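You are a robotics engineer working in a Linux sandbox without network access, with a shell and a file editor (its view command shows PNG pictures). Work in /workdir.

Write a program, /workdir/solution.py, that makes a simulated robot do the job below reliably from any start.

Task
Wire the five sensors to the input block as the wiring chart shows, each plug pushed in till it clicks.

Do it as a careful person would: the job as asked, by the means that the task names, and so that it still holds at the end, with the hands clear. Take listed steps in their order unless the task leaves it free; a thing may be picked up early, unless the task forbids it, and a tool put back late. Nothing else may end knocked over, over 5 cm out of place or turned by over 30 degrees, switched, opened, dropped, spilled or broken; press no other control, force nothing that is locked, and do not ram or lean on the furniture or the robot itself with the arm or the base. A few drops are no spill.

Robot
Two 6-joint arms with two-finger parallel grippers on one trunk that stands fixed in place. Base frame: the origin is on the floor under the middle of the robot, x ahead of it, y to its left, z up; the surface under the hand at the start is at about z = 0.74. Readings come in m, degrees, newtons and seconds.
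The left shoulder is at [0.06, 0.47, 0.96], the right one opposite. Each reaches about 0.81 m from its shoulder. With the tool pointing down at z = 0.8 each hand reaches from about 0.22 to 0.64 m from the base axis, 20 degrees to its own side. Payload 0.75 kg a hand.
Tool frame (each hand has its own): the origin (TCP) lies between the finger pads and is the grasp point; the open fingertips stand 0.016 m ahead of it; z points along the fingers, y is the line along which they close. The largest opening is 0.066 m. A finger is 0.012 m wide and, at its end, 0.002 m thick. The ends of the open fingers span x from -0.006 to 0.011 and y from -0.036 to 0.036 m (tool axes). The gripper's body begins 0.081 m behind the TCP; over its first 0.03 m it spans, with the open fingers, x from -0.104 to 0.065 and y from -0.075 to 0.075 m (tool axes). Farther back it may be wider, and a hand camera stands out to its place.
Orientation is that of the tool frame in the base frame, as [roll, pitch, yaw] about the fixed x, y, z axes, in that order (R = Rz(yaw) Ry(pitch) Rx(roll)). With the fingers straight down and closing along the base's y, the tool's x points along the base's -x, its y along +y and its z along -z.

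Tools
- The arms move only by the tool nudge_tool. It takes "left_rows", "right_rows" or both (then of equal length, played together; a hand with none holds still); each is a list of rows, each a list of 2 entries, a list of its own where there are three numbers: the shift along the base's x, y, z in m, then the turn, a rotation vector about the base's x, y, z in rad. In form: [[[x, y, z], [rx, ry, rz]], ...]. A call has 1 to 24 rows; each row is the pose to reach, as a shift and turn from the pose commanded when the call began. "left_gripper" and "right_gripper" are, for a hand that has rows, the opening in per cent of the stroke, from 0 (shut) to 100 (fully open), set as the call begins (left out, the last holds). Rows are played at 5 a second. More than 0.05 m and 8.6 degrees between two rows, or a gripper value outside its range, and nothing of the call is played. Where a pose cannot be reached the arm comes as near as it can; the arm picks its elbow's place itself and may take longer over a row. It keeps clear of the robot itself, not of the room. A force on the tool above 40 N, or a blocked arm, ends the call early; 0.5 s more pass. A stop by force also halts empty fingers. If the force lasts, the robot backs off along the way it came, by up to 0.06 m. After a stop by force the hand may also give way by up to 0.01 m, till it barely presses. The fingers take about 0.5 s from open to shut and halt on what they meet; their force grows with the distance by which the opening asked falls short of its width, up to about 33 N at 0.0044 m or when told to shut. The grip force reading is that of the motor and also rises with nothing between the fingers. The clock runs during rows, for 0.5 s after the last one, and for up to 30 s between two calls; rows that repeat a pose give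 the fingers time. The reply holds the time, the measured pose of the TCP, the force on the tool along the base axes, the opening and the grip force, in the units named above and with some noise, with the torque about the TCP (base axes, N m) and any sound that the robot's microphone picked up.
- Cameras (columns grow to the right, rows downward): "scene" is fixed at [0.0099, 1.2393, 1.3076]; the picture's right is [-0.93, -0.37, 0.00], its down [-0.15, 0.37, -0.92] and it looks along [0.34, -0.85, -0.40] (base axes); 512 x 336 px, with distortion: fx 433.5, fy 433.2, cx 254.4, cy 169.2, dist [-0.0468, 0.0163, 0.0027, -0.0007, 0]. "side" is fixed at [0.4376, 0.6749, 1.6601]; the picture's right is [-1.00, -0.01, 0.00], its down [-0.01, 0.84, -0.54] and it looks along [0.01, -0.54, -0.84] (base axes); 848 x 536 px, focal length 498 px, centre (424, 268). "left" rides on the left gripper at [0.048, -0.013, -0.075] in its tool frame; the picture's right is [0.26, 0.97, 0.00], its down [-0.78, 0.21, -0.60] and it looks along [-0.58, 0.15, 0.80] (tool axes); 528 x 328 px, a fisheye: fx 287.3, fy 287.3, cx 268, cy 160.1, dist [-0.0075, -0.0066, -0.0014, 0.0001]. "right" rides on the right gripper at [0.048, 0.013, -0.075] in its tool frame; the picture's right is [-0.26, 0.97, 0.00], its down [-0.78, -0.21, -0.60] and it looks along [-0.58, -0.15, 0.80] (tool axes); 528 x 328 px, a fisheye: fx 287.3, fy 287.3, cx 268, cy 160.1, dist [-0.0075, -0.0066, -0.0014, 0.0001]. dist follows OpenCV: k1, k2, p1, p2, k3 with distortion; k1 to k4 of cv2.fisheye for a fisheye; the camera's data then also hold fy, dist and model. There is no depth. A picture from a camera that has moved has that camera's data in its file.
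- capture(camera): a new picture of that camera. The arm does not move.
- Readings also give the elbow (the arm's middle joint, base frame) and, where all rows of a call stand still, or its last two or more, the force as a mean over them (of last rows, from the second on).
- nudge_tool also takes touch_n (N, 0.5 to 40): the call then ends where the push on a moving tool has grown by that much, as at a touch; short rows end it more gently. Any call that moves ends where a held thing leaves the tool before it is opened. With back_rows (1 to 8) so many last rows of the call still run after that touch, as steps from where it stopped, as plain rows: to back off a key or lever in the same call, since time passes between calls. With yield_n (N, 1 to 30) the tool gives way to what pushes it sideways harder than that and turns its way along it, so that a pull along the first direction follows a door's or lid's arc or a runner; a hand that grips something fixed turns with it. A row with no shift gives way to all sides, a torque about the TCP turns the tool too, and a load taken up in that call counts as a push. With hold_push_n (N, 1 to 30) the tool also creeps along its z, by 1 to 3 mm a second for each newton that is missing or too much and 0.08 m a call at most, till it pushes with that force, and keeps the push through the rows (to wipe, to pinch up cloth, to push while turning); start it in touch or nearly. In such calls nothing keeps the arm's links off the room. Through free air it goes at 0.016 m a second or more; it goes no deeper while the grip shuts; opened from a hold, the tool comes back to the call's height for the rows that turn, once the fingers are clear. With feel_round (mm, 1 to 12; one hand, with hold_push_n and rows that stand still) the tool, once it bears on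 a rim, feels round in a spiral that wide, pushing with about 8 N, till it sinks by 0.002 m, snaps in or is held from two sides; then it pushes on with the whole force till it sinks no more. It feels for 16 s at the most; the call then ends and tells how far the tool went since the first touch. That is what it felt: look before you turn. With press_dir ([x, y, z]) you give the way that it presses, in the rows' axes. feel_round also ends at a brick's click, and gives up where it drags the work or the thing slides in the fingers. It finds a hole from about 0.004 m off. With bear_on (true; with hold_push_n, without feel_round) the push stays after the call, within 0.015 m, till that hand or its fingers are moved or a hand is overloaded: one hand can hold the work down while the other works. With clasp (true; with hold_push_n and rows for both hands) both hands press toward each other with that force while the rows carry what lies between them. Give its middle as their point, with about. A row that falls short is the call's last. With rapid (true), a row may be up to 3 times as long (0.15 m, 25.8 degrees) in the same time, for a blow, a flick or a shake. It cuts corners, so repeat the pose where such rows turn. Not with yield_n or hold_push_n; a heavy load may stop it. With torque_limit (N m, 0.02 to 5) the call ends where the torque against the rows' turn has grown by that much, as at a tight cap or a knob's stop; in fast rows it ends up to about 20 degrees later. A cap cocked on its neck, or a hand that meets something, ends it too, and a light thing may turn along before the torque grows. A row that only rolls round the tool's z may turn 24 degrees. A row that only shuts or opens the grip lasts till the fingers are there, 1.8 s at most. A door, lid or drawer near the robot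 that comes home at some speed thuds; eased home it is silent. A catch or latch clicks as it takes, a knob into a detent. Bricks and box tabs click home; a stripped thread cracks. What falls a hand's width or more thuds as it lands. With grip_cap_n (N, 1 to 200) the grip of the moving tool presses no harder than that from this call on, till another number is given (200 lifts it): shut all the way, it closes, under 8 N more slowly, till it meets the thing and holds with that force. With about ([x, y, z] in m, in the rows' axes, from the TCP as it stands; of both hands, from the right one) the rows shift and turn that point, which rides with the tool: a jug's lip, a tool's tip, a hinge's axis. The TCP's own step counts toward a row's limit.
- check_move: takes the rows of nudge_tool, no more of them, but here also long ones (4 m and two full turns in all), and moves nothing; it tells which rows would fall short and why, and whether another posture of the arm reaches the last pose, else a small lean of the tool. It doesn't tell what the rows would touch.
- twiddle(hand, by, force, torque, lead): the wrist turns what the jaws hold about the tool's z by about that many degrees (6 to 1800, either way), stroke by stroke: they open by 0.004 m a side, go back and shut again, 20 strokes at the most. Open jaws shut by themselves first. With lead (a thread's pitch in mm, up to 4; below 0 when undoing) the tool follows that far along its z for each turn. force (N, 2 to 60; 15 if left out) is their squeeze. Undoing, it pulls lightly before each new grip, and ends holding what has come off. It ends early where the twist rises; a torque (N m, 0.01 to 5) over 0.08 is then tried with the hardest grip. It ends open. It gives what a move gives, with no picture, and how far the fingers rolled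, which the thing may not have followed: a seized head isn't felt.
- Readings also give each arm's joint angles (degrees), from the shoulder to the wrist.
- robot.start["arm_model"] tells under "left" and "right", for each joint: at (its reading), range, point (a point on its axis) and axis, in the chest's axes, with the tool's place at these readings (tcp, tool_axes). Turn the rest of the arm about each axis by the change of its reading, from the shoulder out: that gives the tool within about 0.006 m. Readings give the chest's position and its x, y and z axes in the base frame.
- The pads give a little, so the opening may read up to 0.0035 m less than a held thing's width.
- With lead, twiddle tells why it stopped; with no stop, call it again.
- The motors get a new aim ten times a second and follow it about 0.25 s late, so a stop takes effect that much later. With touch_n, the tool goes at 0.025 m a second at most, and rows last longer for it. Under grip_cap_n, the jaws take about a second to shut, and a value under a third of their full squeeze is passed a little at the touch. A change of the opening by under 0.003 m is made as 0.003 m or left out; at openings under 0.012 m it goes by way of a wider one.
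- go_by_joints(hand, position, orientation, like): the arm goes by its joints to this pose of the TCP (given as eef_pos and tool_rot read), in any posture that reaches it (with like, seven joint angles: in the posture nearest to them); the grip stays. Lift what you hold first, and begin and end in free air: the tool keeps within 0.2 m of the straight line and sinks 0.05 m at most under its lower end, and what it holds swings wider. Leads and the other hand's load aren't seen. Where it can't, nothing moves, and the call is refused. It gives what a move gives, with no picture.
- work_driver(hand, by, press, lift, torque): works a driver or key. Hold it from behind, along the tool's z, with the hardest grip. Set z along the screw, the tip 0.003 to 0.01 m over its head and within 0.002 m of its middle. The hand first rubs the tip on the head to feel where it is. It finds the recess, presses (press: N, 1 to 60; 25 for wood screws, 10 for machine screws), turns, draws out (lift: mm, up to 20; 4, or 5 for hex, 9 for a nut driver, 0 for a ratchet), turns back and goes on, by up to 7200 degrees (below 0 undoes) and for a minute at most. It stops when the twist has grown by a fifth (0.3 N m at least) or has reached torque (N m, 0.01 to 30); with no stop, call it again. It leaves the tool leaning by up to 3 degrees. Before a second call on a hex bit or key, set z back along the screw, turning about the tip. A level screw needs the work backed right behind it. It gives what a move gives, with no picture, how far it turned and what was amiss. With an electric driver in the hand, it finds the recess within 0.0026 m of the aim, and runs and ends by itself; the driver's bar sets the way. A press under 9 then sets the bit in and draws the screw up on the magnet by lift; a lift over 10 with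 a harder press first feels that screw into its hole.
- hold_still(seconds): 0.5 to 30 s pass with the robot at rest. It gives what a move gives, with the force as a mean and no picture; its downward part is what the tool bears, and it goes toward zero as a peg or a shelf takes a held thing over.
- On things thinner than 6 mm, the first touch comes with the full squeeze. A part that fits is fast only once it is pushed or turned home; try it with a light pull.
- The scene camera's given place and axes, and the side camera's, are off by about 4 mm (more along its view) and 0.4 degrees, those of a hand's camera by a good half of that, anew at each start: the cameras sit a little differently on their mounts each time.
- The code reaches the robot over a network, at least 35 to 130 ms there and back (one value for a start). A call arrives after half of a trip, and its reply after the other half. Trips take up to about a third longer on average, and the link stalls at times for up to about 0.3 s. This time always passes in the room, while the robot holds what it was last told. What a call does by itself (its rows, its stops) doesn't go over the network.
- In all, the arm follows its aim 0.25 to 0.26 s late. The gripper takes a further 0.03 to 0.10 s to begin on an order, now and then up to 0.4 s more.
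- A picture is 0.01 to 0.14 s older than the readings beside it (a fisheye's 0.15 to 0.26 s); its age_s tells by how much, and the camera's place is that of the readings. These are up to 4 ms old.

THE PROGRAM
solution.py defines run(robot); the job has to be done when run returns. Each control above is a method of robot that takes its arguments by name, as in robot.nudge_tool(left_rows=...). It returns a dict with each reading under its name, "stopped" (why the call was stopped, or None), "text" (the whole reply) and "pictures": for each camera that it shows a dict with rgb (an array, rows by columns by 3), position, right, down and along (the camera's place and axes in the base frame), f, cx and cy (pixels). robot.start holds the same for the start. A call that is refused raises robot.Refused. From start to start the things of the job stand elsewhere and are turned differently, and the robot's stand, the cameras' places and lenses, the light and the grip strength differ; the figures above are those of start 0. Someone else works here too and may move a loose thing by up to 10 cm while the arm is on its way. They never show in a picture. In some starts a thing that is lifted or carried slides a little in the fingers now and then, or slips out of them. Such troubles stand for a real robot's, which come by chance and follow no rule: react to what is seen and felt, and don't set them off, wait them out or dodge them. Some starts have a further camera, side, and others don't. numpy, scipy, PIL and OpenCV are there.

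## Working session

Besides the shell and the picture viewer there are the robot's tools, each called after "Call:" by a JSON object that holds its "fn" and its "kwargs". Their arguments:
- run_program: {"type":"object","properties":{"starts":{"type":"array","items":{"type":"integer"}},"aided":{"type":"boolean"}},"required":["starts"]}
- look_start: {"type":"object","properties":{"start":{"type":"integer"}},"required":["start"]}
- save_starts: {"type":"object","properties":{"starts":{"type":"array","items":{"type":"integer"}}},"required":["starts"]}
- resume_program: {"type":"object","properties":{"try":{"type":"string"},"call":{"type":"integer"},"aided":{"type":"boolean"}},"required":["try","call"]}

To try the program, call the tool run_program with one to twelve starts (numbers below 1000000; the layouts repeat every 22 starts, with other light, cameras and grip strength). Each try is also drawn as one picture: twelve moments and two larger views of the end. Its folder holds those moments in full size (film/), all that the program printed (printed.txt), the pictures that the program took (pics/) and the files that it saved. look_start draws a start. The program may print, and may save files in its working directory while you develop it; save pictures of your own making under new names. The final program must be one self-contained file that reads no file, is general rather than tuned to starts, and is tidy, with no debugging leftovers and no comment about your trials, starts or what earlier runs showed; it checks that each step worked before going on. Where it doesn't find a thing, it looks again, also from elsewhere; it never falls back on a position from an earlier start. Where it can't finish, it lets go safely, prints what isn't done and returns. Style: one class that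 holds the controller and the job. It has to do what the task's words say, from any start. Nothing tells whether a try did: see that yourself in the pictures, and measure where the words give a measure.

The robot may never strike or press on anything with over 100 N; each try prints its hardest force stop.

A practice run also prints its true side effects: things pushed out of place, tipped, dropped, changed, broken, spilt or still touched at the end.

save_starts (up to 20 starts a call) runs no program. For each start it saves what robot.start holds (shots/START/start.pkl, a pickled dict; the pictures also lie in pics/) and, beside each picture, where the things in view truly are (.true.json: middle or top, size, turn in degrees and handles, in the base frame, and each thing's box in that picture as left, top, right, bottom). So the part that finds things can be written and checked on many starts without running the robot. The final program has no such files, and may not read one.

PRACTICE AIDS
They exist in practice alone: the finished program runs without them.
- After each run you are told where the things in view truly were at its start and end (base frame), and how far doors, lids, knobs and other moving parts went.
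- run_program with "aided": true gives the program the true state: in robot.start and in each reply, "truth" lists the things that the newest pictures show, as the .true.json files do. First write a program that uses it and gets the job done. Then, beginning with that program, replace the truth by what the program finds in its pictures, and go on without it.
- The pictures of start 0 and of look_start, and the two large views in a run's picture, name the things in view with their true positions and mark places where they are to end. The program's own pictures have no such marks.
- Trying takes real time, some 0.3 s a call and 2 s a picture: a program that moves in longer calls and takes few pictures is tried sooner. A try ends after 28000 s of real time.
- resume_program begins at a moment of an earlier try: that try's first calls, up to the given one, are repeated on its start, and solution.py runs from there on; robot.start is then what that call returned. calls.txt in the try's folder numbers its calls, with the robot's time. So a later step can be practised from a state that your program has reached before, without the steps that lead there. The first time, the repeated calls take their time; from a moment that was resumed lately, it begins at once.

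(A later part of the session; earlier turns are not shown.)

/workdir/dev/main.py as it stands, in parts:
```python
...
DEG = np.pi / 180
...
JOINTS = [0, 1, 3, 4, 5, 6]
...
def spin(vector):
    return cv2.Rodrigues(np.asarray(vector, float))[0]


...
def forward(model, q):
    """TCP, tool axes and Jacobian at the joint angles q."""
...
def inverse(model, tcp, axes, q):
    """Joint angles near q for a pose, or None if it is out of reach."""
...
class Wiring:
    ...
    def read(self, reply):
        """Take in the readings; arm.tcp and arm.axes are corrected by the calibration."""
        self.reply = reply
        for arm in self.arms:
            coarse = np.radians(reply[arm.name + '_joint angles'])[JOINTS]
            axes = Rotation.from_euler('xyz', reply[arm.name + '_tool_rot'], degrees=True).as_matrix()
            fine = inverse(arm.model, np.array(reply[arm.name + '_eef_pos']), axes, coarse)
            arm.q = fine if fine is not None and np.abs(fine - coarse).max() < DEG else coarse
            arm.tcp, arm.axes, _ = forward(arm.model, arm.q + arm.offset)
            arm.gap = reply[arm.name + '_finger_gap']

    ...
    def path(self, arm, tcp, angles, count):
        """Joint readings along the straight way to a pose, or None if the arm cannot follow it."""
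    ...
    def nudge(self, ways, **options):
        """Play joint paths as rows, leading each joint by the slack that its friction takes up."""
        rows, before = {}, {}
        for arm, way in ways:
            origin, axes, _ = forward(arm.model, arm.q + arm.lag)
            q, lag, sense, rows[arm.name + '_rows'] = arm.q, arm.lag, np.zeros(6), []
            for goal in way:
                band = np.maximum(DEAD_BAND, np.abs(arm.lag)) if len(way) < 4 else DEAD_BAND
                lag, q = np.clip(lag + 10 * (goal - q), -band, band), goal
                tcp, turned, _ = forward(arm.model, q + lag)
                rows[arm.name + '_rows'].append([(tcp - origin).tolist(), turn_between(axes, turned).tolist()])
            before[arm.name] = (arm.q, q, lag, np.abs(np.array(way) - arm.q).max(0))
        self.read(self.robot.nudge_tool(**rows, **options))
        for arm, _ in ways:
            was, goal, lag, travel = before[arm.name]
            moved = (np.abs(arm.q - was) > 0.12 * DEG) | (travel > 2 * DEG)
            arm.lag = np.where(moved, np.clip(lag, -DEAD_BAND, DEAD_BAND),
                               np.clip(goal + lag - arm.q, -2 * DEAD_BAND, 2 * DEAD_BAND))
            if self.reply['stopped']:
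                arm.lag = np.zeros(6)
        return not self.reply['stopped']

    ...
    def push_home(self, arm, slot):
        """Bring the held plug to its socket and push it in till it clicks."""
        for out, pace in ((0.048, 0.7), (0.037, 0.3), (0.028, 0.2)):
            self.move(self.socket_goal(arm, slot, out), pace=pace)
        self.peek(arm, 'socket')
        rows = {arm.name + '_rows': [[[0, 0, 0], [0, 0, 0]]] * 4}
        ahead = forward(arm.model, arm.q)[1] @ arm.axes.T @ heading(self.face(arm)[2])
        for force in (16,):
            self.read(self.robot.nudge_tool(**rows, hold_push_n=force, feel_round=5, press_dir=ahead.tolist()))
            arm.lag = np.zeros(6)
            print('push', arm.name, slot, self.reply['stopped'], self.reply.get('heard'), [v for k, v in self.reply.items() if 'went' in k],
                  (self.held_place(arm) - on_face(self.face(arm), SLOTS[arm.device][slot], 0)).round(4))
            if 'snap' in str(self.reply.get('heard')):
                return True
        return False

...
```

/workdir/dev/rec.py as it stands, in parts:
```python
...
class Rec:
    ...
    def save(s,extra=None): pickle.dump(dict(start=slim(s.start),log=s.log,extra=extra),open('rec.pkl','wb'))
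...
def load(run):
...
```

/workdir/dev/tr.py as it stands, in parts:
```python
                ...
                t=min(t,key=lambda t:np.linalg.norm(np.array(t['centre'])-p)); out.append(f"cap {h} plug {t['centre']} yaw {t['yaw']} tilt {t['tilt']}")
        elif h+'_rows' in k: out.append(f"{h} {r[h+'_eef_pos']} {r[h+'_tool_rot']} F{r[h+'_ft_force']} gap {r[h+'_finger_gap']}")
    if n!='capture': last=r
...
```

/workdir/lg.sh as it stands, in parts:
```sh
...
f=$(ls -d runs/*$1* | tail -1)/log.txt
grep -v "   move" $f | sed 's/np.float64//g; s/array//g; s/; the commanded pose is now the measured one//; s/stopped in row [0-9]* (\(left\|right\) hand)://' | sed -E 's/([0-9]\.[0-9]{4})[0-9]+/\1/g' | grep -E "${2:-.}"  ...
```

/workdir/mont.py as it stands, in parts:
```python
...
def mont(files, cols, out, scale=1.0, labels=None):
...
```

```bash
cd /workdir; cat > dev/t11.py <<'E'
import sys; sys.path.insert(0,'dev'); sys.path.insert(0,'.')
from main import *; import rec
import matplotlib; matplotlib.use('Agg'); import matplotlib.pyplot as plt
fig,ax=plt.subplots(2,3,figsize=(15,8)); ax=ax.ravel()
for run in sys.argv[1:]:
  d=rec.load(run)
  for h in ('left','right'):
    arm=d['arms'][h]; cmd=None; L=[];T=[]; n_since=0
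    for n,k,r in d['log']:
        if n!='nudge_tool' or isinstance(r,str): continue
        p=np.array(r[h+'_eef_pos']); R=Rotation.from_euler('xyz',r[h+'_tool_rot'],degrees=True).as_matrix()
        if h+'_rows' not in k: continue
        if r['stopped'] or 'hold_push_n' in k: cmd=(p,R) if r['stopped'] else None; n_since=0; continue
        if cmd is None: continue
        s,t=k[h+'_rows'][-1]; cmd=(cmd[0]+s,spin(t)@cmd[1]); n_since+=1
        q0=np.radians(r[h+'_joint angles'])[JOINTS]; q=inverse(arm.model,p,R,q0); qc=inverse(arm.model,*cmd,q0)
        if q is None or qc is None: continue
        J=forward(arm.model,q)[2]; L.append(np.degrees(qc-q)); T.append(-J.T@np.r_[r[h+'_ft_force'],r[h+'_moment']])
    L=np.array(L);T=np.array(T)
    if len(L)<10: continue
    fit=[np.polyfit(L[:,j],T[:,j],1) for j in range(6)]
    print(run,h,len(L),'K Nm/rad',[round(f[0]/DEG) for f in fit],'corr',[round(np.corrcoef(L[:,j],T[:,j])[0,1],2) for j in range(6)])
    for j in range(6): ax[j].plot(L[:,j],T[:,j],'.',ms=3)
plt.savefig('v/a.png',dpi=80)
E
python dev/t11.py 011_start{2,4,7,8,10} | sed 's/np.float64//g'
```

```text
Traceback (most recent call last):
  File "/workdir/dev/t11.py", line 3, in <module>
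    import matplotlib; matplotlib.use('Agg'); import matplotlib.pyplot as plt
    ^^^^^^^^^^^^^^^^^
ModuleNotFoundError: No module named 'matplotlib'
```

View /workdir/v/a.png

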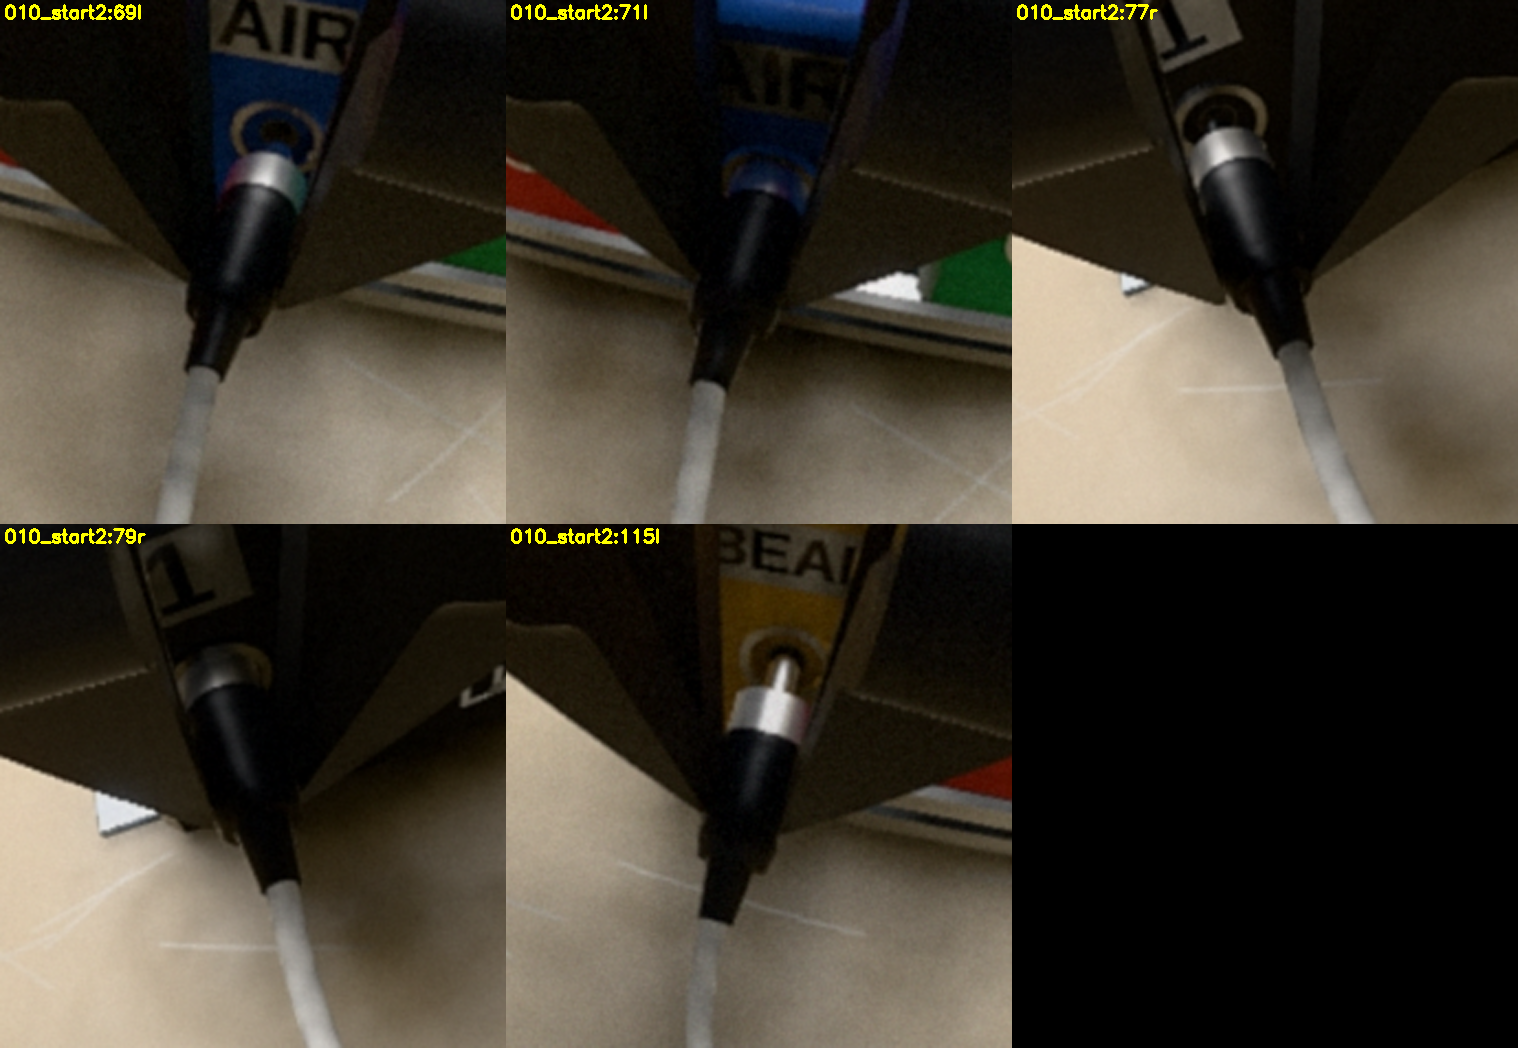

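```bash
cd /workdir; cat > dev/plot.py <<'E'
import numpy as np, cv2
COL=[(200,0,0),(0,0,220),(0,150,0),(0,140,255),(160,0,160),(120,120,0),(0,0,0),(130,130,130),(255,120,120),(120,120,255)]
def scatter(series,title='',w=440,h=320,lines=False):
    im=np.full((h,w,3),255,np.uint8); X=np.concatenate([s[0] for s in series]); Y=np.concatenate([s[1] for s in series])
    x0,x1,y0,y1=X.min(),X.max()+1e-9,Y.min(),Y.max()+1e-9
    P=lambda x,y:(int(10+(x-x0)/(x1-x0)*(w-20)),int(h-20-(y-y0)/(y1-y0)*(h-45)))
    cv2.line(im,P(x0,0),P(x1,0),(200,200,200)); cv2.line(im,P(0,y0),P(0,y1),(200,200,200))
    for i,(xs,ys) in enumerate(series):
        pts=[P(x,y) for x,y in zip(xs,ys)]
        for p in pts: cv2.circle(im,p,2,COL[i%10],-1)
        if lines: cv2.polylines(im,[np.array(pts,np.int32)],False,COL[i%10])
    cv2.putText(im,f'{title} x {x0:.3g}..{x1:.3g} y {y0:.3g}..{y1:.3g}',(4,15),0,0.45,(0,0,0),1); cv2.rectangle(im,(0,0),(w-1,h-1),(0,0,0)); return im
E
python - <<'E'
s=open('dev/t11.py').read()
s=s.replace("import matplotlib; matplotlib.use('Agg'); import matplotlib.pyplot as plt\nfig,ax=plt.subplots(2,3,figsize=(15,8)); ax=ax.ravel()","from plot import scatter; from mont import mont\nax=[[] for j in range(6)]")
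s=s.replace("ax[j].plot(L[:,j],T[:,j],'.',ms=3)","ax[j].append((L[:,j],T[:,j]))").replace("plt.savefig('v/a.png',dpi=80)","mont([scatter(a,str(j)) for j,a in enumerate(ax)],3,'v/a.png')")
open('dev/t11.py','w').write(s)
E
python dev/t11.py 011_start{2,4,7,8,10} | sed 's/np.float64//g'
```

```text
011_start2 left 165 K Nm/rad [37, 11, 107, 2, -23, 1] corr [(0.43), (0.16), (0.61), (0.09), (-0.21), (0.26)]
011_start2 right 294 K Nm/rad [59, 56, 34, 18, 31, 2] corr [(0.86), (0.59), (0.23), (0.54), (0.29), (0.33)]
011_start4 left 46 K Nm/rad [24, 73, 147, -1, -18, 0] corr [(0.28), (0.65), (0.8), (-0.05), (-0.13), (-0.07)]
011_start4 right 134 K Nm/rad [13, 49, 13, 2, 5, 0] corr [(0.23), (0.56), (0.13), (0.21), (0.07), (-0.12)]
011_start7 left 326 K Nm/rad [31, 17, 36, 4, -2, 0] corr [(0.44), (0.37), (0.23), (0.19), (-0.02), (-0.01)]
011_start7 right 248 K Nm/rad [52, 63, 37, 11, 31, 0] corr [(0.8), (0.58), (0.26), (0.38), (0.38), (0.06)]
011_start8 left 120 K Nm/rad [-26, -3, 24, 0, -32, 0] corr [(-0.19), (-0.11), (0.38), (0.01), (-0.41), (-0.01)]
011_start8 right 179 K Nm/rad [56, 51, 0, 36, 16, 1] corr [(0.8), (0.64), (-0.0), (0.7), (0.23), (0.22)]
011_start10 left 85 K Nm/rad [27, 45, 142, 1, -23, 0] corr [(0.33), (0.46), (0.71), (0.02), (-0.18), (0.11)]
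011_start10 right 89 K Nm/rad [1, 54, 33, 0, 15, 0] corr [(0.04), (0.59), (0.31), (-0.01), (0.27), (-0.03)]
```

View /workdir/v/a.png

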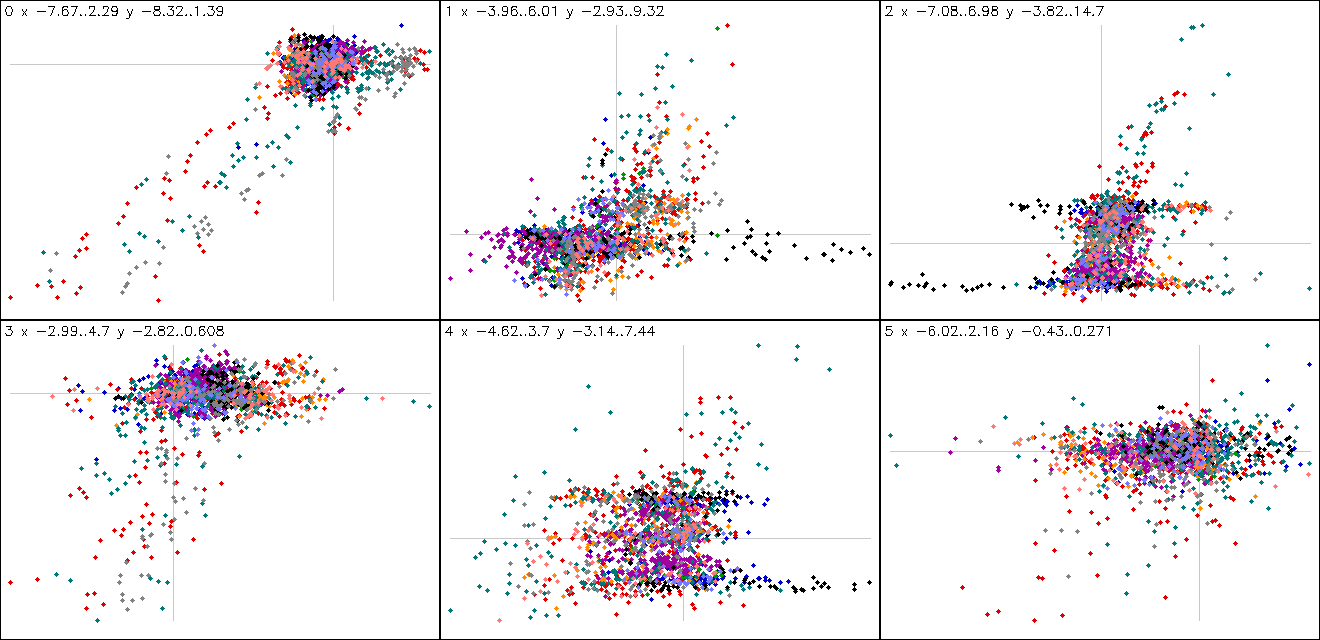

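```bash
cd /workdir; cat > /tmp/a.py <<'E'
import sys; sys.path.insert(0,'dev'); sys.path.insert(0,'.')
from main import *; import rec
d=rec.load('011_start8')
for i in (82,84,139):
    n,k,r=d['log'][i-1]; print({a:b for a,b in k.items() if 'rows' not in a}); print(r['text'][:1800]); print([k for k in r]); print()
h='left';arm=d['arms'][h]; cmd=None
for i,(n,k,r) in enumerate(d['log'][:135]):
    if n!='nudge_tool' or h+'_rows' not in k: continue
    p=np.array(r[h+'_eef_pos']); R=Rotation.from_euler('xyz',r[h+'_tool_rot'],degrees=True).as_matrix()
    if r['stopped']: cmd=(p,R); continue
    if cmd is None: continue
    s,t=k[h+'_rows'][-1]; cmd=(cmd[0]+s,spin(t)@cmd[1])
    q0=np.radians(r[h+'_joint angles'])[JOINTS]; q=inverse(arm.model,p,R,q0); qc=inverse(arm.model,*cmd,q0)
    J=forward(arm.model,q)[2]
    print(i+1,len(k[h+'_rows']),np.degrees(qc-q).round(2),(-J.T@np.r_[r[h+'_ft_force'],r[h+'_moment']]).round(2))
E
python /tmp/a.py
```

```text
{}
time: 103.1
left_eef_pos: [0.5452, 0.2908, 0.8349]
left_tool_rot: [177.5, 9.9, 175.5]
left_ft_force: [7.1, -2.5, -3.5]
left_mean force: [6.79, -3.01, -3.57]
left_moment: [0.01, -0.17, -0.02]
left_finger_gap: 0.024
left_grip_force: 0.0
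left_joint angles: [22.4, 35.1, 0.0, 82.6, -6.7, 53.8, 21.6]
left_elbow: [0.265, 0.3859, 1.1709]
right_eef_pos: [0.5345, -0.0523, 0.8026]
right_tool_rot: [162.7, 9.0, 174.7]
right_ft_force: [-11.0, -7.9, 0.7]
right_mean force: [-10.03, -8.53, 1.59]
right_moment: [0.1, -0.17, -0.05]
right_finger_gap: 0.0125
right_grip_force: 32.6
right_joint angles: [39.4, 55.9, 0.0, 51.1, 7.5, 54.8, 39.9]
right_elbow: [0.2781, -0.291, 1.0789]
right joints allow a turn about the tool's z of: [130.0, -210.0]
chest position: [0.0002, -0.0, 0.9598]
chest axes: [[1.0, 0.0, 0.0], [0.0, 1.0, 0.0], [0.0, 0.0, 1.0]]
['stopped', 'text', 'time', 'left_eef_pos', 'left_tool_rot', 'left_ft_force', 'left_mean force', 'left_moment', 'left_finger_gap', 'left_grip_force', 'left_joint angles', 'left_elbow', 'right_eef_pos', 'right_tool_rot', 'right_ft_force', 'right_mean force', 'right_moment', 'right_finger_gap', 'right_grip_force', 'right_joint angles', 'right_elbow', "right joints allow a turn about the tool's z of", 'chest position', 'chest axes', 'truth', 'pictures']

{'hold_push_n': 16, 'feel_round': 5, 'press_dir': [0.998957566603431, -0.043129913288827045, -0.014952949723970486]}
time: 109.1
left_eef_pos: [0.5445, 0.2909, 0.8359]
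left_tool_rot: [177.5, 9.9, 175.5]
left_ft_force: [-3.0, 1.6, -1.0]
left_mean force: [6.06, -2.45, -3.19]
left_moment: [-0.11, -0.17, 0.01]
left_finger_gap: 0.024
left_grip_force: 0.0
left_joint angles: [22.4, 35.0, 0.0, 82.7, -6.7, 53.9, 21.6]
left_elbow: [0.264, 0.3859, 1.172]
right_eef_pos: [0.5504, -0.0496, 0.7997]
right_tool_rot: [165.2, 3.8, 173.9]
right_ft_force: [9.0, 6.4, 5.8]
right_mean force: [-17.81, -10.85, 3.67]
right_moment: [-0.29, -0.06, -0.18]
right_finger_gap: 0.0118
right_grip_force: 32.7
right_joint angles: [38.2, 68.9, 0.0, 25.0, 8.3, 73.2, 42.2]
right_elbow: [0.297, -0.2842, 1.0131]
right joints allow a turn about the tool's z of: [130.0, -210.0]
the right tool went since the first touch: [0.0129, 0.0008, -0.0027]
chest position: [0.0001, -0.0001, 0.9598]
chest axes: [[1.0, 0.0, 0.0002], [0.0, 1.0, 0.0001], [-0.0002, -0.0001, 1.0]]
stops so far: 1, the hardest at 40 N
stopped in row 4 (right hand): the force on the tool passed its limit at 40 N (the readings are from after the stop); the commanded pose is now the measured one
['stopped', 'text', 'time', 'left_eef_pos', 'left_tool_rot', 'left_ft_force', 'left_mean force', 'left_moment', 'left_finger_gap', 'left_grip_force', 'left_joint angles', 'left_elbow', 'right_eef_pos', 'right_tool_rot', 'right_ft_force', 'right_mean force', 'right_moment', 'right_finger_gap', 'right_grip_force', 'right_joint angles', 'right_elbow', "right joints allow a turn about the tool's z of", 'the right tool went since the first touch', 'chest position', 'chest axes', 'stops so far', 'stopped in row 4 (right hand)', 'truth', 'pictures']

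{'hold_push_n': 16, 'feel_round': 5, 'press_dir': [0.9990296583339602, -0.04256934534331049, -0.011295689716445885]}
time: 189.3
left_eef_pos: [0.5413, 0.3958, 0.8314]
left_tool_rot: [177.4, 9.0, 175.1]
left_ft_force: [-0.9, -0.1, -0.6]
left_mean force: [5.37, -0.96, -3.62]
left_moment: [0.01, -0.19, -0.03]
left_finger_gap: 0.0238
left_grip_force: 0.0
left_joint angles: [10.2, 30.4, 0.0, 91.9, -4.5, 49.2, 8.1]
left_elbow: [0.26, 0.4341, 1.1888]
right_eef_pos: [0.5399, -0.0867, 0.7913]
right_tool_rot: [174.6, 5.3, 178.4]
right_ft_force: [9.0, 7.0, -0.9]
right_mean force: [-15.63, -7.45, 1.73]
right_moment: [-0.12, 0.16, -0.02]
right_finger_gap: 0.0118
right_grip_force: 32.2
right_joint angles: [38.4, 62.4, 0.0, 38.5, 0.8, 71.6, 39.5]
right_elbow: [0.29, -0.288, 1.0459]
right joints allow a turn about the tool's z of: [130.0, -210.0]
the right tool went since the first touch: [0.0032, 0.0046, -0.0087]
chest position: [0.0002, -0.0, 0.9598]
chest axes: [[1.0, 0.0, 0.0], [0.0, 1.0, 0.0], [0.0, 0.0, 1.0]]
stops so far: 2, the hardest at 40 N
stopped in row 4 (right hand): the force on the tool passed its limit at 40 N (the readings are from after the stop); the commanded pose is now the measured one
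['stopped', 'text', 'time', 'left_eef_pos', 'left_tool_rot', 'left_ft_force', 'left_mean force', 'left_moment', 'left_finger_gap', 'left_grip_force', 'left_joint angles', 'left_elbow', 'right_eef_pos', 'right_tool_rot', 'right_ft_force', 'right_mean force', 'right_moment', 'right_finger_gap', 'right_grip_force', 'right_joint angles', 'right_elbow', "right joints allow a turn about the tool's z of", 'the right tool went since the first touch', 'chest position', 'chest axes', 'stops so far', 'stopped in row 4 (right hand)', 'truth', 'pictures']

78 2 [ 0.02  0.05 -0.17 -0.09  0.48  0.06] [-0.18 -0.43 -0.2  -0.04  0.11  0.03]
79 5 [ 0.29 -1.05 -0.18 -0.2   0.97  0.03] [-0.51 -0.75  1.96  0.    1.79  0.07]
90 18 [-0.48 -1.86  1.22  1.29 -0.54 -0.85] [ 0.29 -0.14  2.41 -0.17  1.73  0.01]
95 6 [-0.53 -1.02  0.85  1.57 -0.37 -1.13] [-0.68 -0.88 -2.82  0.25 -1.82 -0.01]
109 6 [-0.18 -1.9   0.94  1.07 -0.18 -0.98] [ 0.37 -0.23  2.23 -0.17  1.58  0.  ]
111 6 [-0.   -1.02  0.65  0.84 -0.28 -0.57] [-0.83 -1.09 -3.14  0.12 -2.    0.  ]
113 8 [-0.38 -1.49  0.75  1.31  0.01 -1.51] [ 0.57 -0.18  2.66 -0.1   1.65  0.07]
115 8 [-0.17 -0.33 -0.07  0.82 -0.19 -1.13] [ 0.35 -0.83 -2.56 -0.23 -1.13 -0.02]
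116 4 [-0.5  -0.4   0.69  1.37 -0.61 -1.73] [ 0.17  1.05  1.03  0.12  0.08 -0.05]
117 4 [-0.54 -0.55  0.76  1.39 -0.95 -1.92] [-0.25  0.78 -0.09  0.02 -0.43  0.05]
118 5 [-0.55 -0.35  0.68  1.29 -1.04 -1.43] [-0.27  3.3   0.35 -0.09 -0.98 -0.  ]
119 2 [-0.62 -0.35  0.66  1.44 -1.05 -1.51] [-0.08  3.15  0.33  0.03 -0.91  0.04]
121 6 [-0.17 -2.11  0.34  1.31 -0.52 -1.48] [ 0.34 -2.29 -1.47  0.    0.07  0.01]
124 21 [ 0.31 -0.24 -0.72 -0.91  1.13  0.48] [-0.37 -0.35 -2.29 -0.06 -1.23  0.05]
127 4 [ 0.45 -0.32  0.51 -1.05  0.2   0.8 ] [-0.09  1.37  1.34 -0.06  0.31 -0.07]
128 4 [ 0.15 -0.29 -0.54 -0.58  0.75  0.16] [-0.36 -0.28 -2.23 -0.11 -1.13  0.03]
129 4 [ 0.22 -0.33 -0.46 -1.    0.78  0.84] [-0.11 -0.2  -2.21 -0.04 -1.19  0.02]
133 2 [-0.02  0.   -0.04 -0.05  0.44 -0.  ] [-0.22  0.68  1.73  0.01  0.83  0.01]
134 5 [ 0.13 -1.25 -0.09  0.08  0.68 -0.08] [-0.24 -1.32  0.75 -0.01  1.08  0.01]
```

```bash
cd /workdir; cat > dev/t11.py <<'E'
import sys; sys.path.insert(0,'dev'); sys.path.insert(0,'.')
from main import *; import rec
from plot import scatter; from mont import mont
ax=[[] for j in range(6)]
for run in sys.argv[1:]:
  d=rec.load(run)
  for h in ('left','right'):
    arm=d['arms'][h]; cmd=None; L=[];T=[]; prev=None
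    for n,k,r in d['log']:
        if n!='nudge_tool' or isinstance(r,str): continue
        p=np.array(r[h+'_eef_pos']); R=Rotation.from_euler('xyz',r[h+'_tool_rot'],degrees=True).as_matrix()
        if h+'_rows' not in k: continue
        if r['stopped'] or 'hold_push_n' in k: cmd=(p,R); prev=None; continue
        if cmd is None: cmd=(p,R); continue
        s,t=k[h+'_rows'][-1]; cmd=(cmd[0]+s,spin(t)@cmd[1])
        q0=np.radians(r[h+'_joint angles'])[JOINTS]; q=inverse(arm.model,p,R,q0); qc=inverse(arm.model,*cmd,q0)
        if q is None or qc is None: prev=None; continue
        J=forward(arm.model,q)[2]; now=np.degrees(qc-q),-J.T@np.r_[r[h+'_ft_force'],r[h+'_moment']]
        if prev is not None and np.linalg.norm(s)<0.06 and np.linalg.norm(t)<0.15 and np.degrees(q[2])>-999: L.append(now[0]-prev[0]); T.append(now[1]-prev[1])
        prev=now
    L=np.array(L);T=np.array(T)
    if len(L)<10: continue
    print(run,h,len(L),'K Nm/rad',[round(T[:,j]@T[:,j]/(L[:,j]@T[:,j])/DEG) for j in range(6)],[round(L[:,j]@T[:,j]/(L[:,j]@L[:,j])/DEG) for j in range(6)],'corr',[round(np.corrcoef(L[:,j],T[:,j])[0,1],2) for j in range(6)])
    for j in range(6): ax[j].append((L[:,j],T[:,j]))
mont([scatter(a,str(j)) for j,a in enumerate(ax)],3,'v/a.png')
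E
python dev/t11.py 011_start{2,4,7,8,10} | sed 's/np.float64//g'
```

```text
011_start2 left 81 K Nm/rad [103, 141, 295, -1086, 3373, 28] [57, 86, 189, 0, 8, 2] corr [(0.74), (0.78), (0.8), (-0.03), (0.05), (0.25)]
011_start2 right 210 K Nm/rad [76, 185, 327, 78, 828, 20] [68, 87, 205, 40, 44, 4] corr [(0.94), (0.68), (0.79), (0.72), (0.23), (0.45)]
011_start4 left 59 K Nm/rad [532, 203, 284, -566, 2021, 48] [8, 92, 161, -1, 6, 1] corr [(0.12), (0.67), (0.74), (-0.02), (0.05), (0.14)]
011_start4 right 99 K Nm/rad [285, 204, 371, -520, -1920, 68] [40, 96, 212, -2, -15, 1] corr [(0.38), (0.68), (0.76), (-0.05), (-0.09), (0.12)]
011_start7 left 66 K Nm/rad [634, 163, 346, 425, 1481, -75] [20, 79, 206, 2, 15, -2] corr [(0.18), (0.7), (0.77), (0.07), (0.1), (-0.15)]
011_start7 right 172 K Nm/rad [74, 194, 301, 105, 3269, 20] [60, 90, 223, 37, 14, 3] corr [(0.9), (0.68), (0.86), (0.58), (0.05), (0.4)]
011_start8 left 27 K Nm/rad [304, 274, 265, 319, -688, -111] [47, 127, 207, 3, -39, -1] corr [(0.39), (0.7), (0.88), (0.11), (-0.24), (-0.09)]
011_start8 right 138 K Nm/rad [76, 141, 327, 80, -2468, -128] [69, 86, 186, 37, -13, -1] corr [(0.95), (0.78), (0.75), (0.67), (-0.08), (-0.09)]
011_start10 left 46 K Nm/rad [537, 226, 249, 199, -521, -44] [24, 98, 193, 3, -35, -3] corr [(0.21), (0.65), (0.88), (0.12), (-0.26), (-0.24)]
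011_start10 right 61 K Nm/rad [-2130, 231, 383, 75, 593, 428] [-3, 150, 212, 9, 35, 0] corr [(-0.03), (0.81), (0.75), (0.36), (0.25), (0.03)]
```

View /workdir/v/a.png

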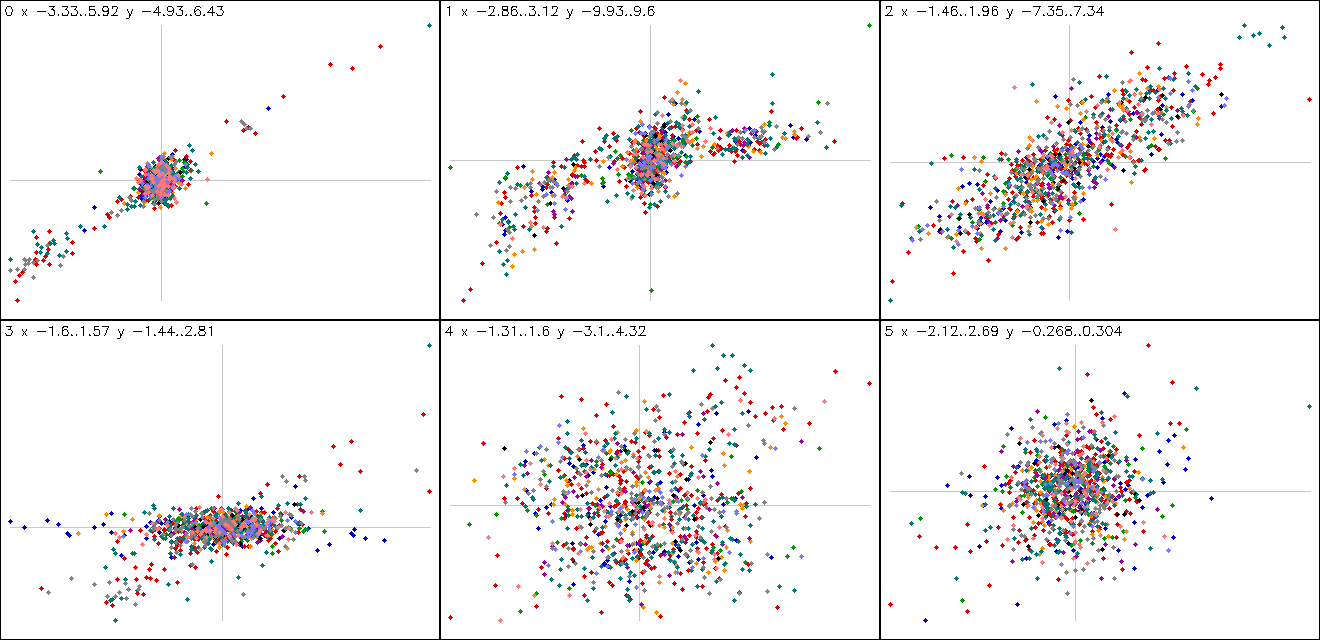

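```bash
cd /workdir; cp solution.py dev/wrap.py; cat > dev/res.py <<'E'
"helpers to resume a dev run with the calibration of an earlier one"
import sys, pickle; sys.path.insert(0,'/workdir/dev')
import main, rec, numpy as np
def revive(robot,run):
    d=pickle.load(open('/workdir/runs/'+run+'/rec.pkl','rb')); r=rec.Rec(robot)
    now=dict(robot.start); r.start=dict(now,arm_model=d['start']['arm_model']); r.start['chest position']=d['start']['chest position']
    w=main.Wiring(r); w.faces=d['extra']['faces']; w.chart=d['extra']['chart']
    for arm,a in zip(w.arms,d['extra']['arms']):
        for k in ('offset','mount','twist','free'): setattr(arm,k,a[k])
    w.read(now); return w,r,d
E
cat > solution.py <<'E'
import sys; sys.path.insert(0,'/workdir/dev')
from res import *
from main import *
def run(robot):
    w,r,d=revive(robot,'011_start10'); arm=w.left; h='left'; log=open('log.txt','w')
    def step(s,t=(0,0,0)):
        w.read(r.nudge_tool(left_rows=[[list(s),list(t)]]*4)); R=w.reply
        print(np.round(s,4),R['left_eef_pos'],R['left_tool_rot'],R['left_mean force'],R['left_moment'],np.degrees(arm.q).round(2),R['stopped'],file=log,flush=True)
    step([0,0,0])
    for i in range(8):
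        step([0.004,0,0])
        if w.reply['left_mean force'][0]<-28: break
    for j in range(i+1): step([-0.004,0,0])
    for ax in (1,2):
        for sg in (1,-1,-1,1):
            for i in range(3): step(np.eye(3)[ax]*0.004*sg)
    r.save()
E
```

```text
(no output)
```

Call:
{"fn": "resume_program", "kwargs": {"try": "runs/011_start10", "call": 130, "aided": true}}

```text
start 10: the program ran to its end; ended at 253 s after 33 calls; force stops 1, the hardest at 40 N; side effects: sw lead3 a is still touched; sw lead3 b is still touched; picture: runs/012_start10/film.png
truly, at the start (base frame, m): sensor lead middle [0.354, -0.117, 0.746]; sensor plug middle [0.317, 0.21, 0.746], turned 6.0 degrees; sensor plug middle [0.387, -0.439, 0.746], turned 166.0 degrees; sensor lead middle [0.354, 0.084, 0.744]; sensor plug middle [0.369, 0.418, 0.746], turned 178.0 degrees; sensor plug middle [0.347, -0.25, 0.746], turned 5.0 degrees; sensor lead middle [0.38, -0.042, 0.743]; sensor plug middle [0.392, 0.292, 0.747], turned 180.0 degrees; sensor plug middle [0.358, -0.375, 0.747], turned 178.0 degrees; sensor lead middle [0.426, 0.069, 0.743]; sensor plug middle [0.45, 0.403, 0.747], turned -4.0 degrees; sensor plug middle [0.401, -0.265, 0.747], turned 177.0 degrees; sensor lead middle [0.461, -0.104, 0.743]; sensor plug middle [0.446, 0.23, 0.747], turned -177.0 degrees; sensor plug middle [0.477, -0.438, 0.747], turned -177.0 degrees
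truly, at the end (base frame, m): sensor lead middle [0.352, -0.117, 0.744]; sensor plug middle [0.317, 0.21, 0.746], turned 6.0 degrees; sensor plug middle [0.388, -0.442, 0.746], turned 169.0 degrees; sensor lead middle [0.354, 0.084, 0.744]; sensor plug middle [0.369, 0.418, 0.746], turned 178.0 degrees; sensor plug middle [0.347, -0.25, 0.747], turned 4.0 degrees; sensor lead middle [0.38, -0.042, 0.743]; sensor plug middle [0.392, 0.292, 0.747], turned -3.0 degrees; sensor plug middle [0.359, -0.375, 0.747], turned 177.0 degrees; sensor lead middle [0.4, 0.098, 0.761]; sensor plug middle [0.499, 0.349, 0.789], turned 83.0 degrees; sensor plug middle [0.465, -0.14, 0.817], turned 92.0 degrees; sensor lead middle [0.418, 0.052, 0.761]; sensor plug middle [0.499, 0.245, 0.79], turned 91.0 degrees; sensor plug middle [0.5, -0.1, 0.79], turned 95.0 degrees; wiring chart middle [0.775, -0.054, 0.873], turned -105.0 degrees
```

```bash
cd /workdir; cut -c1-220 runs/012_start10/log.txt; python - <<'E'
import sys; sys.path.insert(0,'dev')
from main import *; import rec
d=rec.load('011_start10'); print(d['start']['arm_model']['left']); 
E
```

```text
[0 0 0] [0.4995, 0.3467, 0.8014] [179.5, 7.0, 179.8] [0.11, -0.23, 1.75] [-0.01, 0.0, 0.04] [16.73 30.01 99.33 -3.52 44.18 18.91] None
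[0.004 0.    0.   ] [0.4995, 0.3467, 0.8015] [179.4, 6.6, 179.7] [-11.19, 2.78, 1.69] [-0.05, -0.18, 0.02] [16.72 30.19 98.94 -3.44 44.8  18.72] None
[0.004 0.    0.   ] [0.4998, 0.3468, 0.8013] [179.2, 6.1, 179.6] [-17.88, 4.44, 7.34] [0.0, -0.18, 0.0] [16.72 30.5  98.36 -3.45 45.6  18.61] None
[0.004 0.    0.   ] [0.5, 0.3469, 0.8006] [179.0, 5.5, 179.3] [-23.48, 5.94, 10.23] [-0.2, -0.48, -0.07] [16.7  30.89 97.74 -3.4  46.44 18.23] None
[0.004 0.    0.   ] [0.5004, 0.3472, 0.8006] [178.7, 4.8, 178.2] [-33.91, 9.29, 13.19] [-0.62, -1.61, -0.37] [16.65 31.28 96.97 -3.36 47.53 17.03] None
[-0.004  0.     0.   ] [0.5004, 0.3473, 0.8006] [178.7, 4.8, 178.1] [-22.55, 5.92, 16.07] [-0.28, -0.47, -0.3] [16.63 31.27 96.99 -3.35 47.52 16.91] None
[-0.004  0.     0.   ] [0.5003, 0.347, 0.8005] [178.9, 5.4, 178.8] [-12.56, 2.31, 13.64] [0.0, -0.15, -0.11] [16.68 30.99 97.57 -3.43 46.61 17.74] None
[-0.004  0.     0.   ] [0.4998, 0.3469, 0.8004] [179.2, 6.0, 179.4] [-2.67, 0.25, 8.19] [0.08, 0.23, 0.02] [16.68 30.64 98.31 -3.38 45.6  18.33] None
[-0.004  0.     0.   ] [0.4995, 0.3469, 0.8004] [179.4, 6.7, 179.5] [4.04, -1.44, 3.7] [0.0, 0.24, 0.0] [16.7  30.26 99.08 -3.47 44.48 18.53] None
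[0.    0.004 0.   ] [0.4995, 0.347, 0.8004] [179.4, 6.7, 179.3] [3.96, -2.85, 2.93] [0.09, 0.13, -0.03] [16.68 30.25 99.09 -3.44 44.47 18.29] None
[0.    0.004 0.   ] [0.4995, 0.3473, 0.8004] [179.5, 6.9, 178.9] [5.07, -4.19, 2.5] [0.08, 0.15, -0.05] [16.6  30.13 99.34 -3.32 44.1  17.74] None
[0.    0.004 0.   ] [0.4994, 0.3475, 0.8004] [179.6, 7.0, 178.5] [8.19, -5.87, -0.54] [0.07, 0.16, -0.12] [16.52 30.04 99.51 -3.15 43.87 17.15] None
[-0.    -0.004 -0.   ] [0.4993, 0.3475, 0.8005] [179.6, 7.0, 178.5] [4.69, -4.21, -2.26] [0.02, 0.05, -0.11] [16.53 30.02 99.54 -3.16 43.87 17.15] None
[-0.    -0.004 -0.   ] [0.4993, 0.3473, 0.8005] [179.7, 7.0, 178.9] [1.84, -2.07, -3.35] [-0.15, -0.04, -0.06] [16.53 30.02 99.53 -3.08 43.86 17.5 ] None
[-0.    -0.004 -0.   ] [0.4993, 0.347, 0.8005] [179.6, 7.1, 179.4] [-1.56, 0.33, -3.01] [-0.16, -0.1, -0.04] [16.65 30.01 99.56 -3.37 43.8  18.33] None
[-0.    -0.004 -0.   ] [0.4988, 0.3467, 0.8005] [179.5, 7.1, 179.9] [-3.81, 2.14, -3.48] [-0.12, -0.11, -0.03] [16.78 29.98 99.62 -3.61 43.84 19.13] None
[-0.    -0.004 -0.   ] [0.4988, 0.3465, 0.8005] [179.4, 6.9, -179.7] [-6.45, 4.11, -2.29] [-0.1, -0.14, 0.04] [16.84 30.1  99.37 -3.72 44.2  19.65] None
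[-0.    -0.004 -0.   ] [0.4989, 0.3462, 0.8005] [179.2, 6.8, -179.3] [-9.09, 6.06, 0.65] [-0.08, -0.14, 0.03] [16.97 30.21 99.16 -4.01 44.5  20.38] None
[0.    0.004 0.   ] [0.499, 0.3462, 0.8005] [179.2, 6.7, -179.3] [-4.65, 4.04, 0.11] [-0.05, -0.08, 0.07] [16.95 30.27 99.04 -3.95 44.65 20.32] None
[0.    0.004 0.   ] [0.499, 0.3463, 0.8005] [179.2, 6.7, -179.4] [-2.11, 2.14, 0.9] [0.06, -0.06, 0.0] [16.94 30.26 99.06 -3.94 44.64 20.19] None
[0.    0.004 0.   ] [0.4991, 0.3467, 0.8004] [179.3, 6.7, -180.0] [1.25, -0.55, 3.7] [0.16, 0.16, 0.0] [16.81 30.24 99.12 -3.7  44.53 19.3 ] None
[0.    0.    0.004] [0.499, 0.3467, 0.8005] [179.3, 6.7, 179.9] [4.04, -1.44, -2.39] [0.01, -0.13, -0.05] [16.81 30.21 99.15 -3.68 44.52 19.19] None
[0.    0.    0.004] [0.4988, 0.3467, 0.8007] [179.3, 6.7, 179.7] [7.32, -1.85, -8.97] [-0.05, -0.14, -0.07] [16.81 30.16 99.2  -3.65 44.51 18.97] None
[0.    0.    0.004] [0.4989, 0.347, 0.8016] [179.2, 6.5, 179.4] [8.67, -2.31, -12.54] [-0.04, -0.15, -0.14] [16.77 30.15 98.98 -3.63 44.95 18.6 ] None
[-0.    -0.    -0.004] [0.4989, 0.347, 0.8018] [179.2, 6.5, 179.5] [5.18, -1.25, -10.28] [-0.02, -0.13, -0.07] [16.77 30.12 98.97 -3.64 44.98 18.71] None
[-0.    -0.    -0.004] [0.4991, 0.347, 0.8017] [179.2, 6.5, 179.5] [5.73, -1.54, -4.77] [0.13, 0.21, -0.03] [16.76 30.16 98.92 -3.64 44.99 18.7 ] None
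[-0.    -0.    -0.004] [0.4993, 0.3469, 0.8013] [179.3, 6.7, 179.8] [0.41, 0.05, 4.65] [0.12, 0.16, 0.02] [16.77 30.15 99.07 -3.65 44.66 19.02] None
[-0.    -0.    -0.004] [0.4993, 0.3467, 0.8005] [179.4, 7.0, -180.0] [-2.05, 0.47, 8.56] [0.1, 0.13, 0.06] [16.8  30.11 99.36 -3.71 44.09 19.31] None
[-0.    -0.    -0.004] [0.4994, 0.3468, 0.8001] [179.5, 7.1, -180.0] [-4.52, 1.25, 13.4] [0.06, 0.23, 0.08] [16.75 30.11 99.47 -3.62 43.85 19.2 ] None
[-0.    -0.    -0.004] [0.4995, 0.3467, 0.7996] [179.5, 7.2, -180.0] [-9.28, 2.61, 18.87] [0.08, 0.3, 0.04] [16.77 30.15 99.54 -3.68 43.66 19.27] None
[0.    0.    0.004] [0.4994, 0.3468, 0.7996] [179.5, 7.2, 179.9] [-8.12, 1.97, 14.85] [0.02, 0.07, 0.03] [16.76 30.13 99.58 -3.66 43.63 19.15] None
[0.    0.    0.004] [0.4992, 0.3467, 0.7997] [179.5, 7.2, 179.9] [-3.31, 1.25, 8.16] [-0.05, -0.08, -0.01] [16.78 30.09 99.62 -3.67 43.63 19.17] None
[0.    0.    0.004] [0.499, 0.3467, 0.8] [179.5, 7.1, 179.9] [-1.5, 0.48, -0.05] [-0.08, -0.15, -0.03] [16.77 30.07 99.58 -3.61 43.79 19.12] None
{'at': [50.89, 10.55, 0.0, 78.81, 0.05, 91.5, 50.71], 'range': [[-175.0, 175.0], [-104.0, 70.0], [0.0, 0.0], [2.0, 178.0], [-175.0, 175.0], [-105.0, 126.0], [-175.0, 175.0]], 'point': [[0.06, 0.47, -0.048], [0.06, 0.47, 0.0], [0.06, 0.47, 0.0], [0.1316, 0.382, 0.284], [0.2578, 0.2268, 0.2862], [0.3208, 0.1492, 0.2874], [0.3198, 0.1504, 0.1826]], 'axis': [[0.0, 0.0, -1.0], [0.7759, 0.6309, 0.0], [0.0, 0.0, 0.0], [0.7759, 0.6309, 0.0], [-0.6308, 0.7758, -0.0111], [0.7759, 0.6309, -0.0009], [0.0102, -0.0111, 0.9999]], 'slides': [False, False, False, False, False, False, False], 'tcp': [0.3189, 0.1514, 0.0876], 'tool_axes': [[-1.0, 0.0023, 0.0095], [0.0024, 0.9999, 0.0111], [-0.0094, 0.0111, -0.9999]]}
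```

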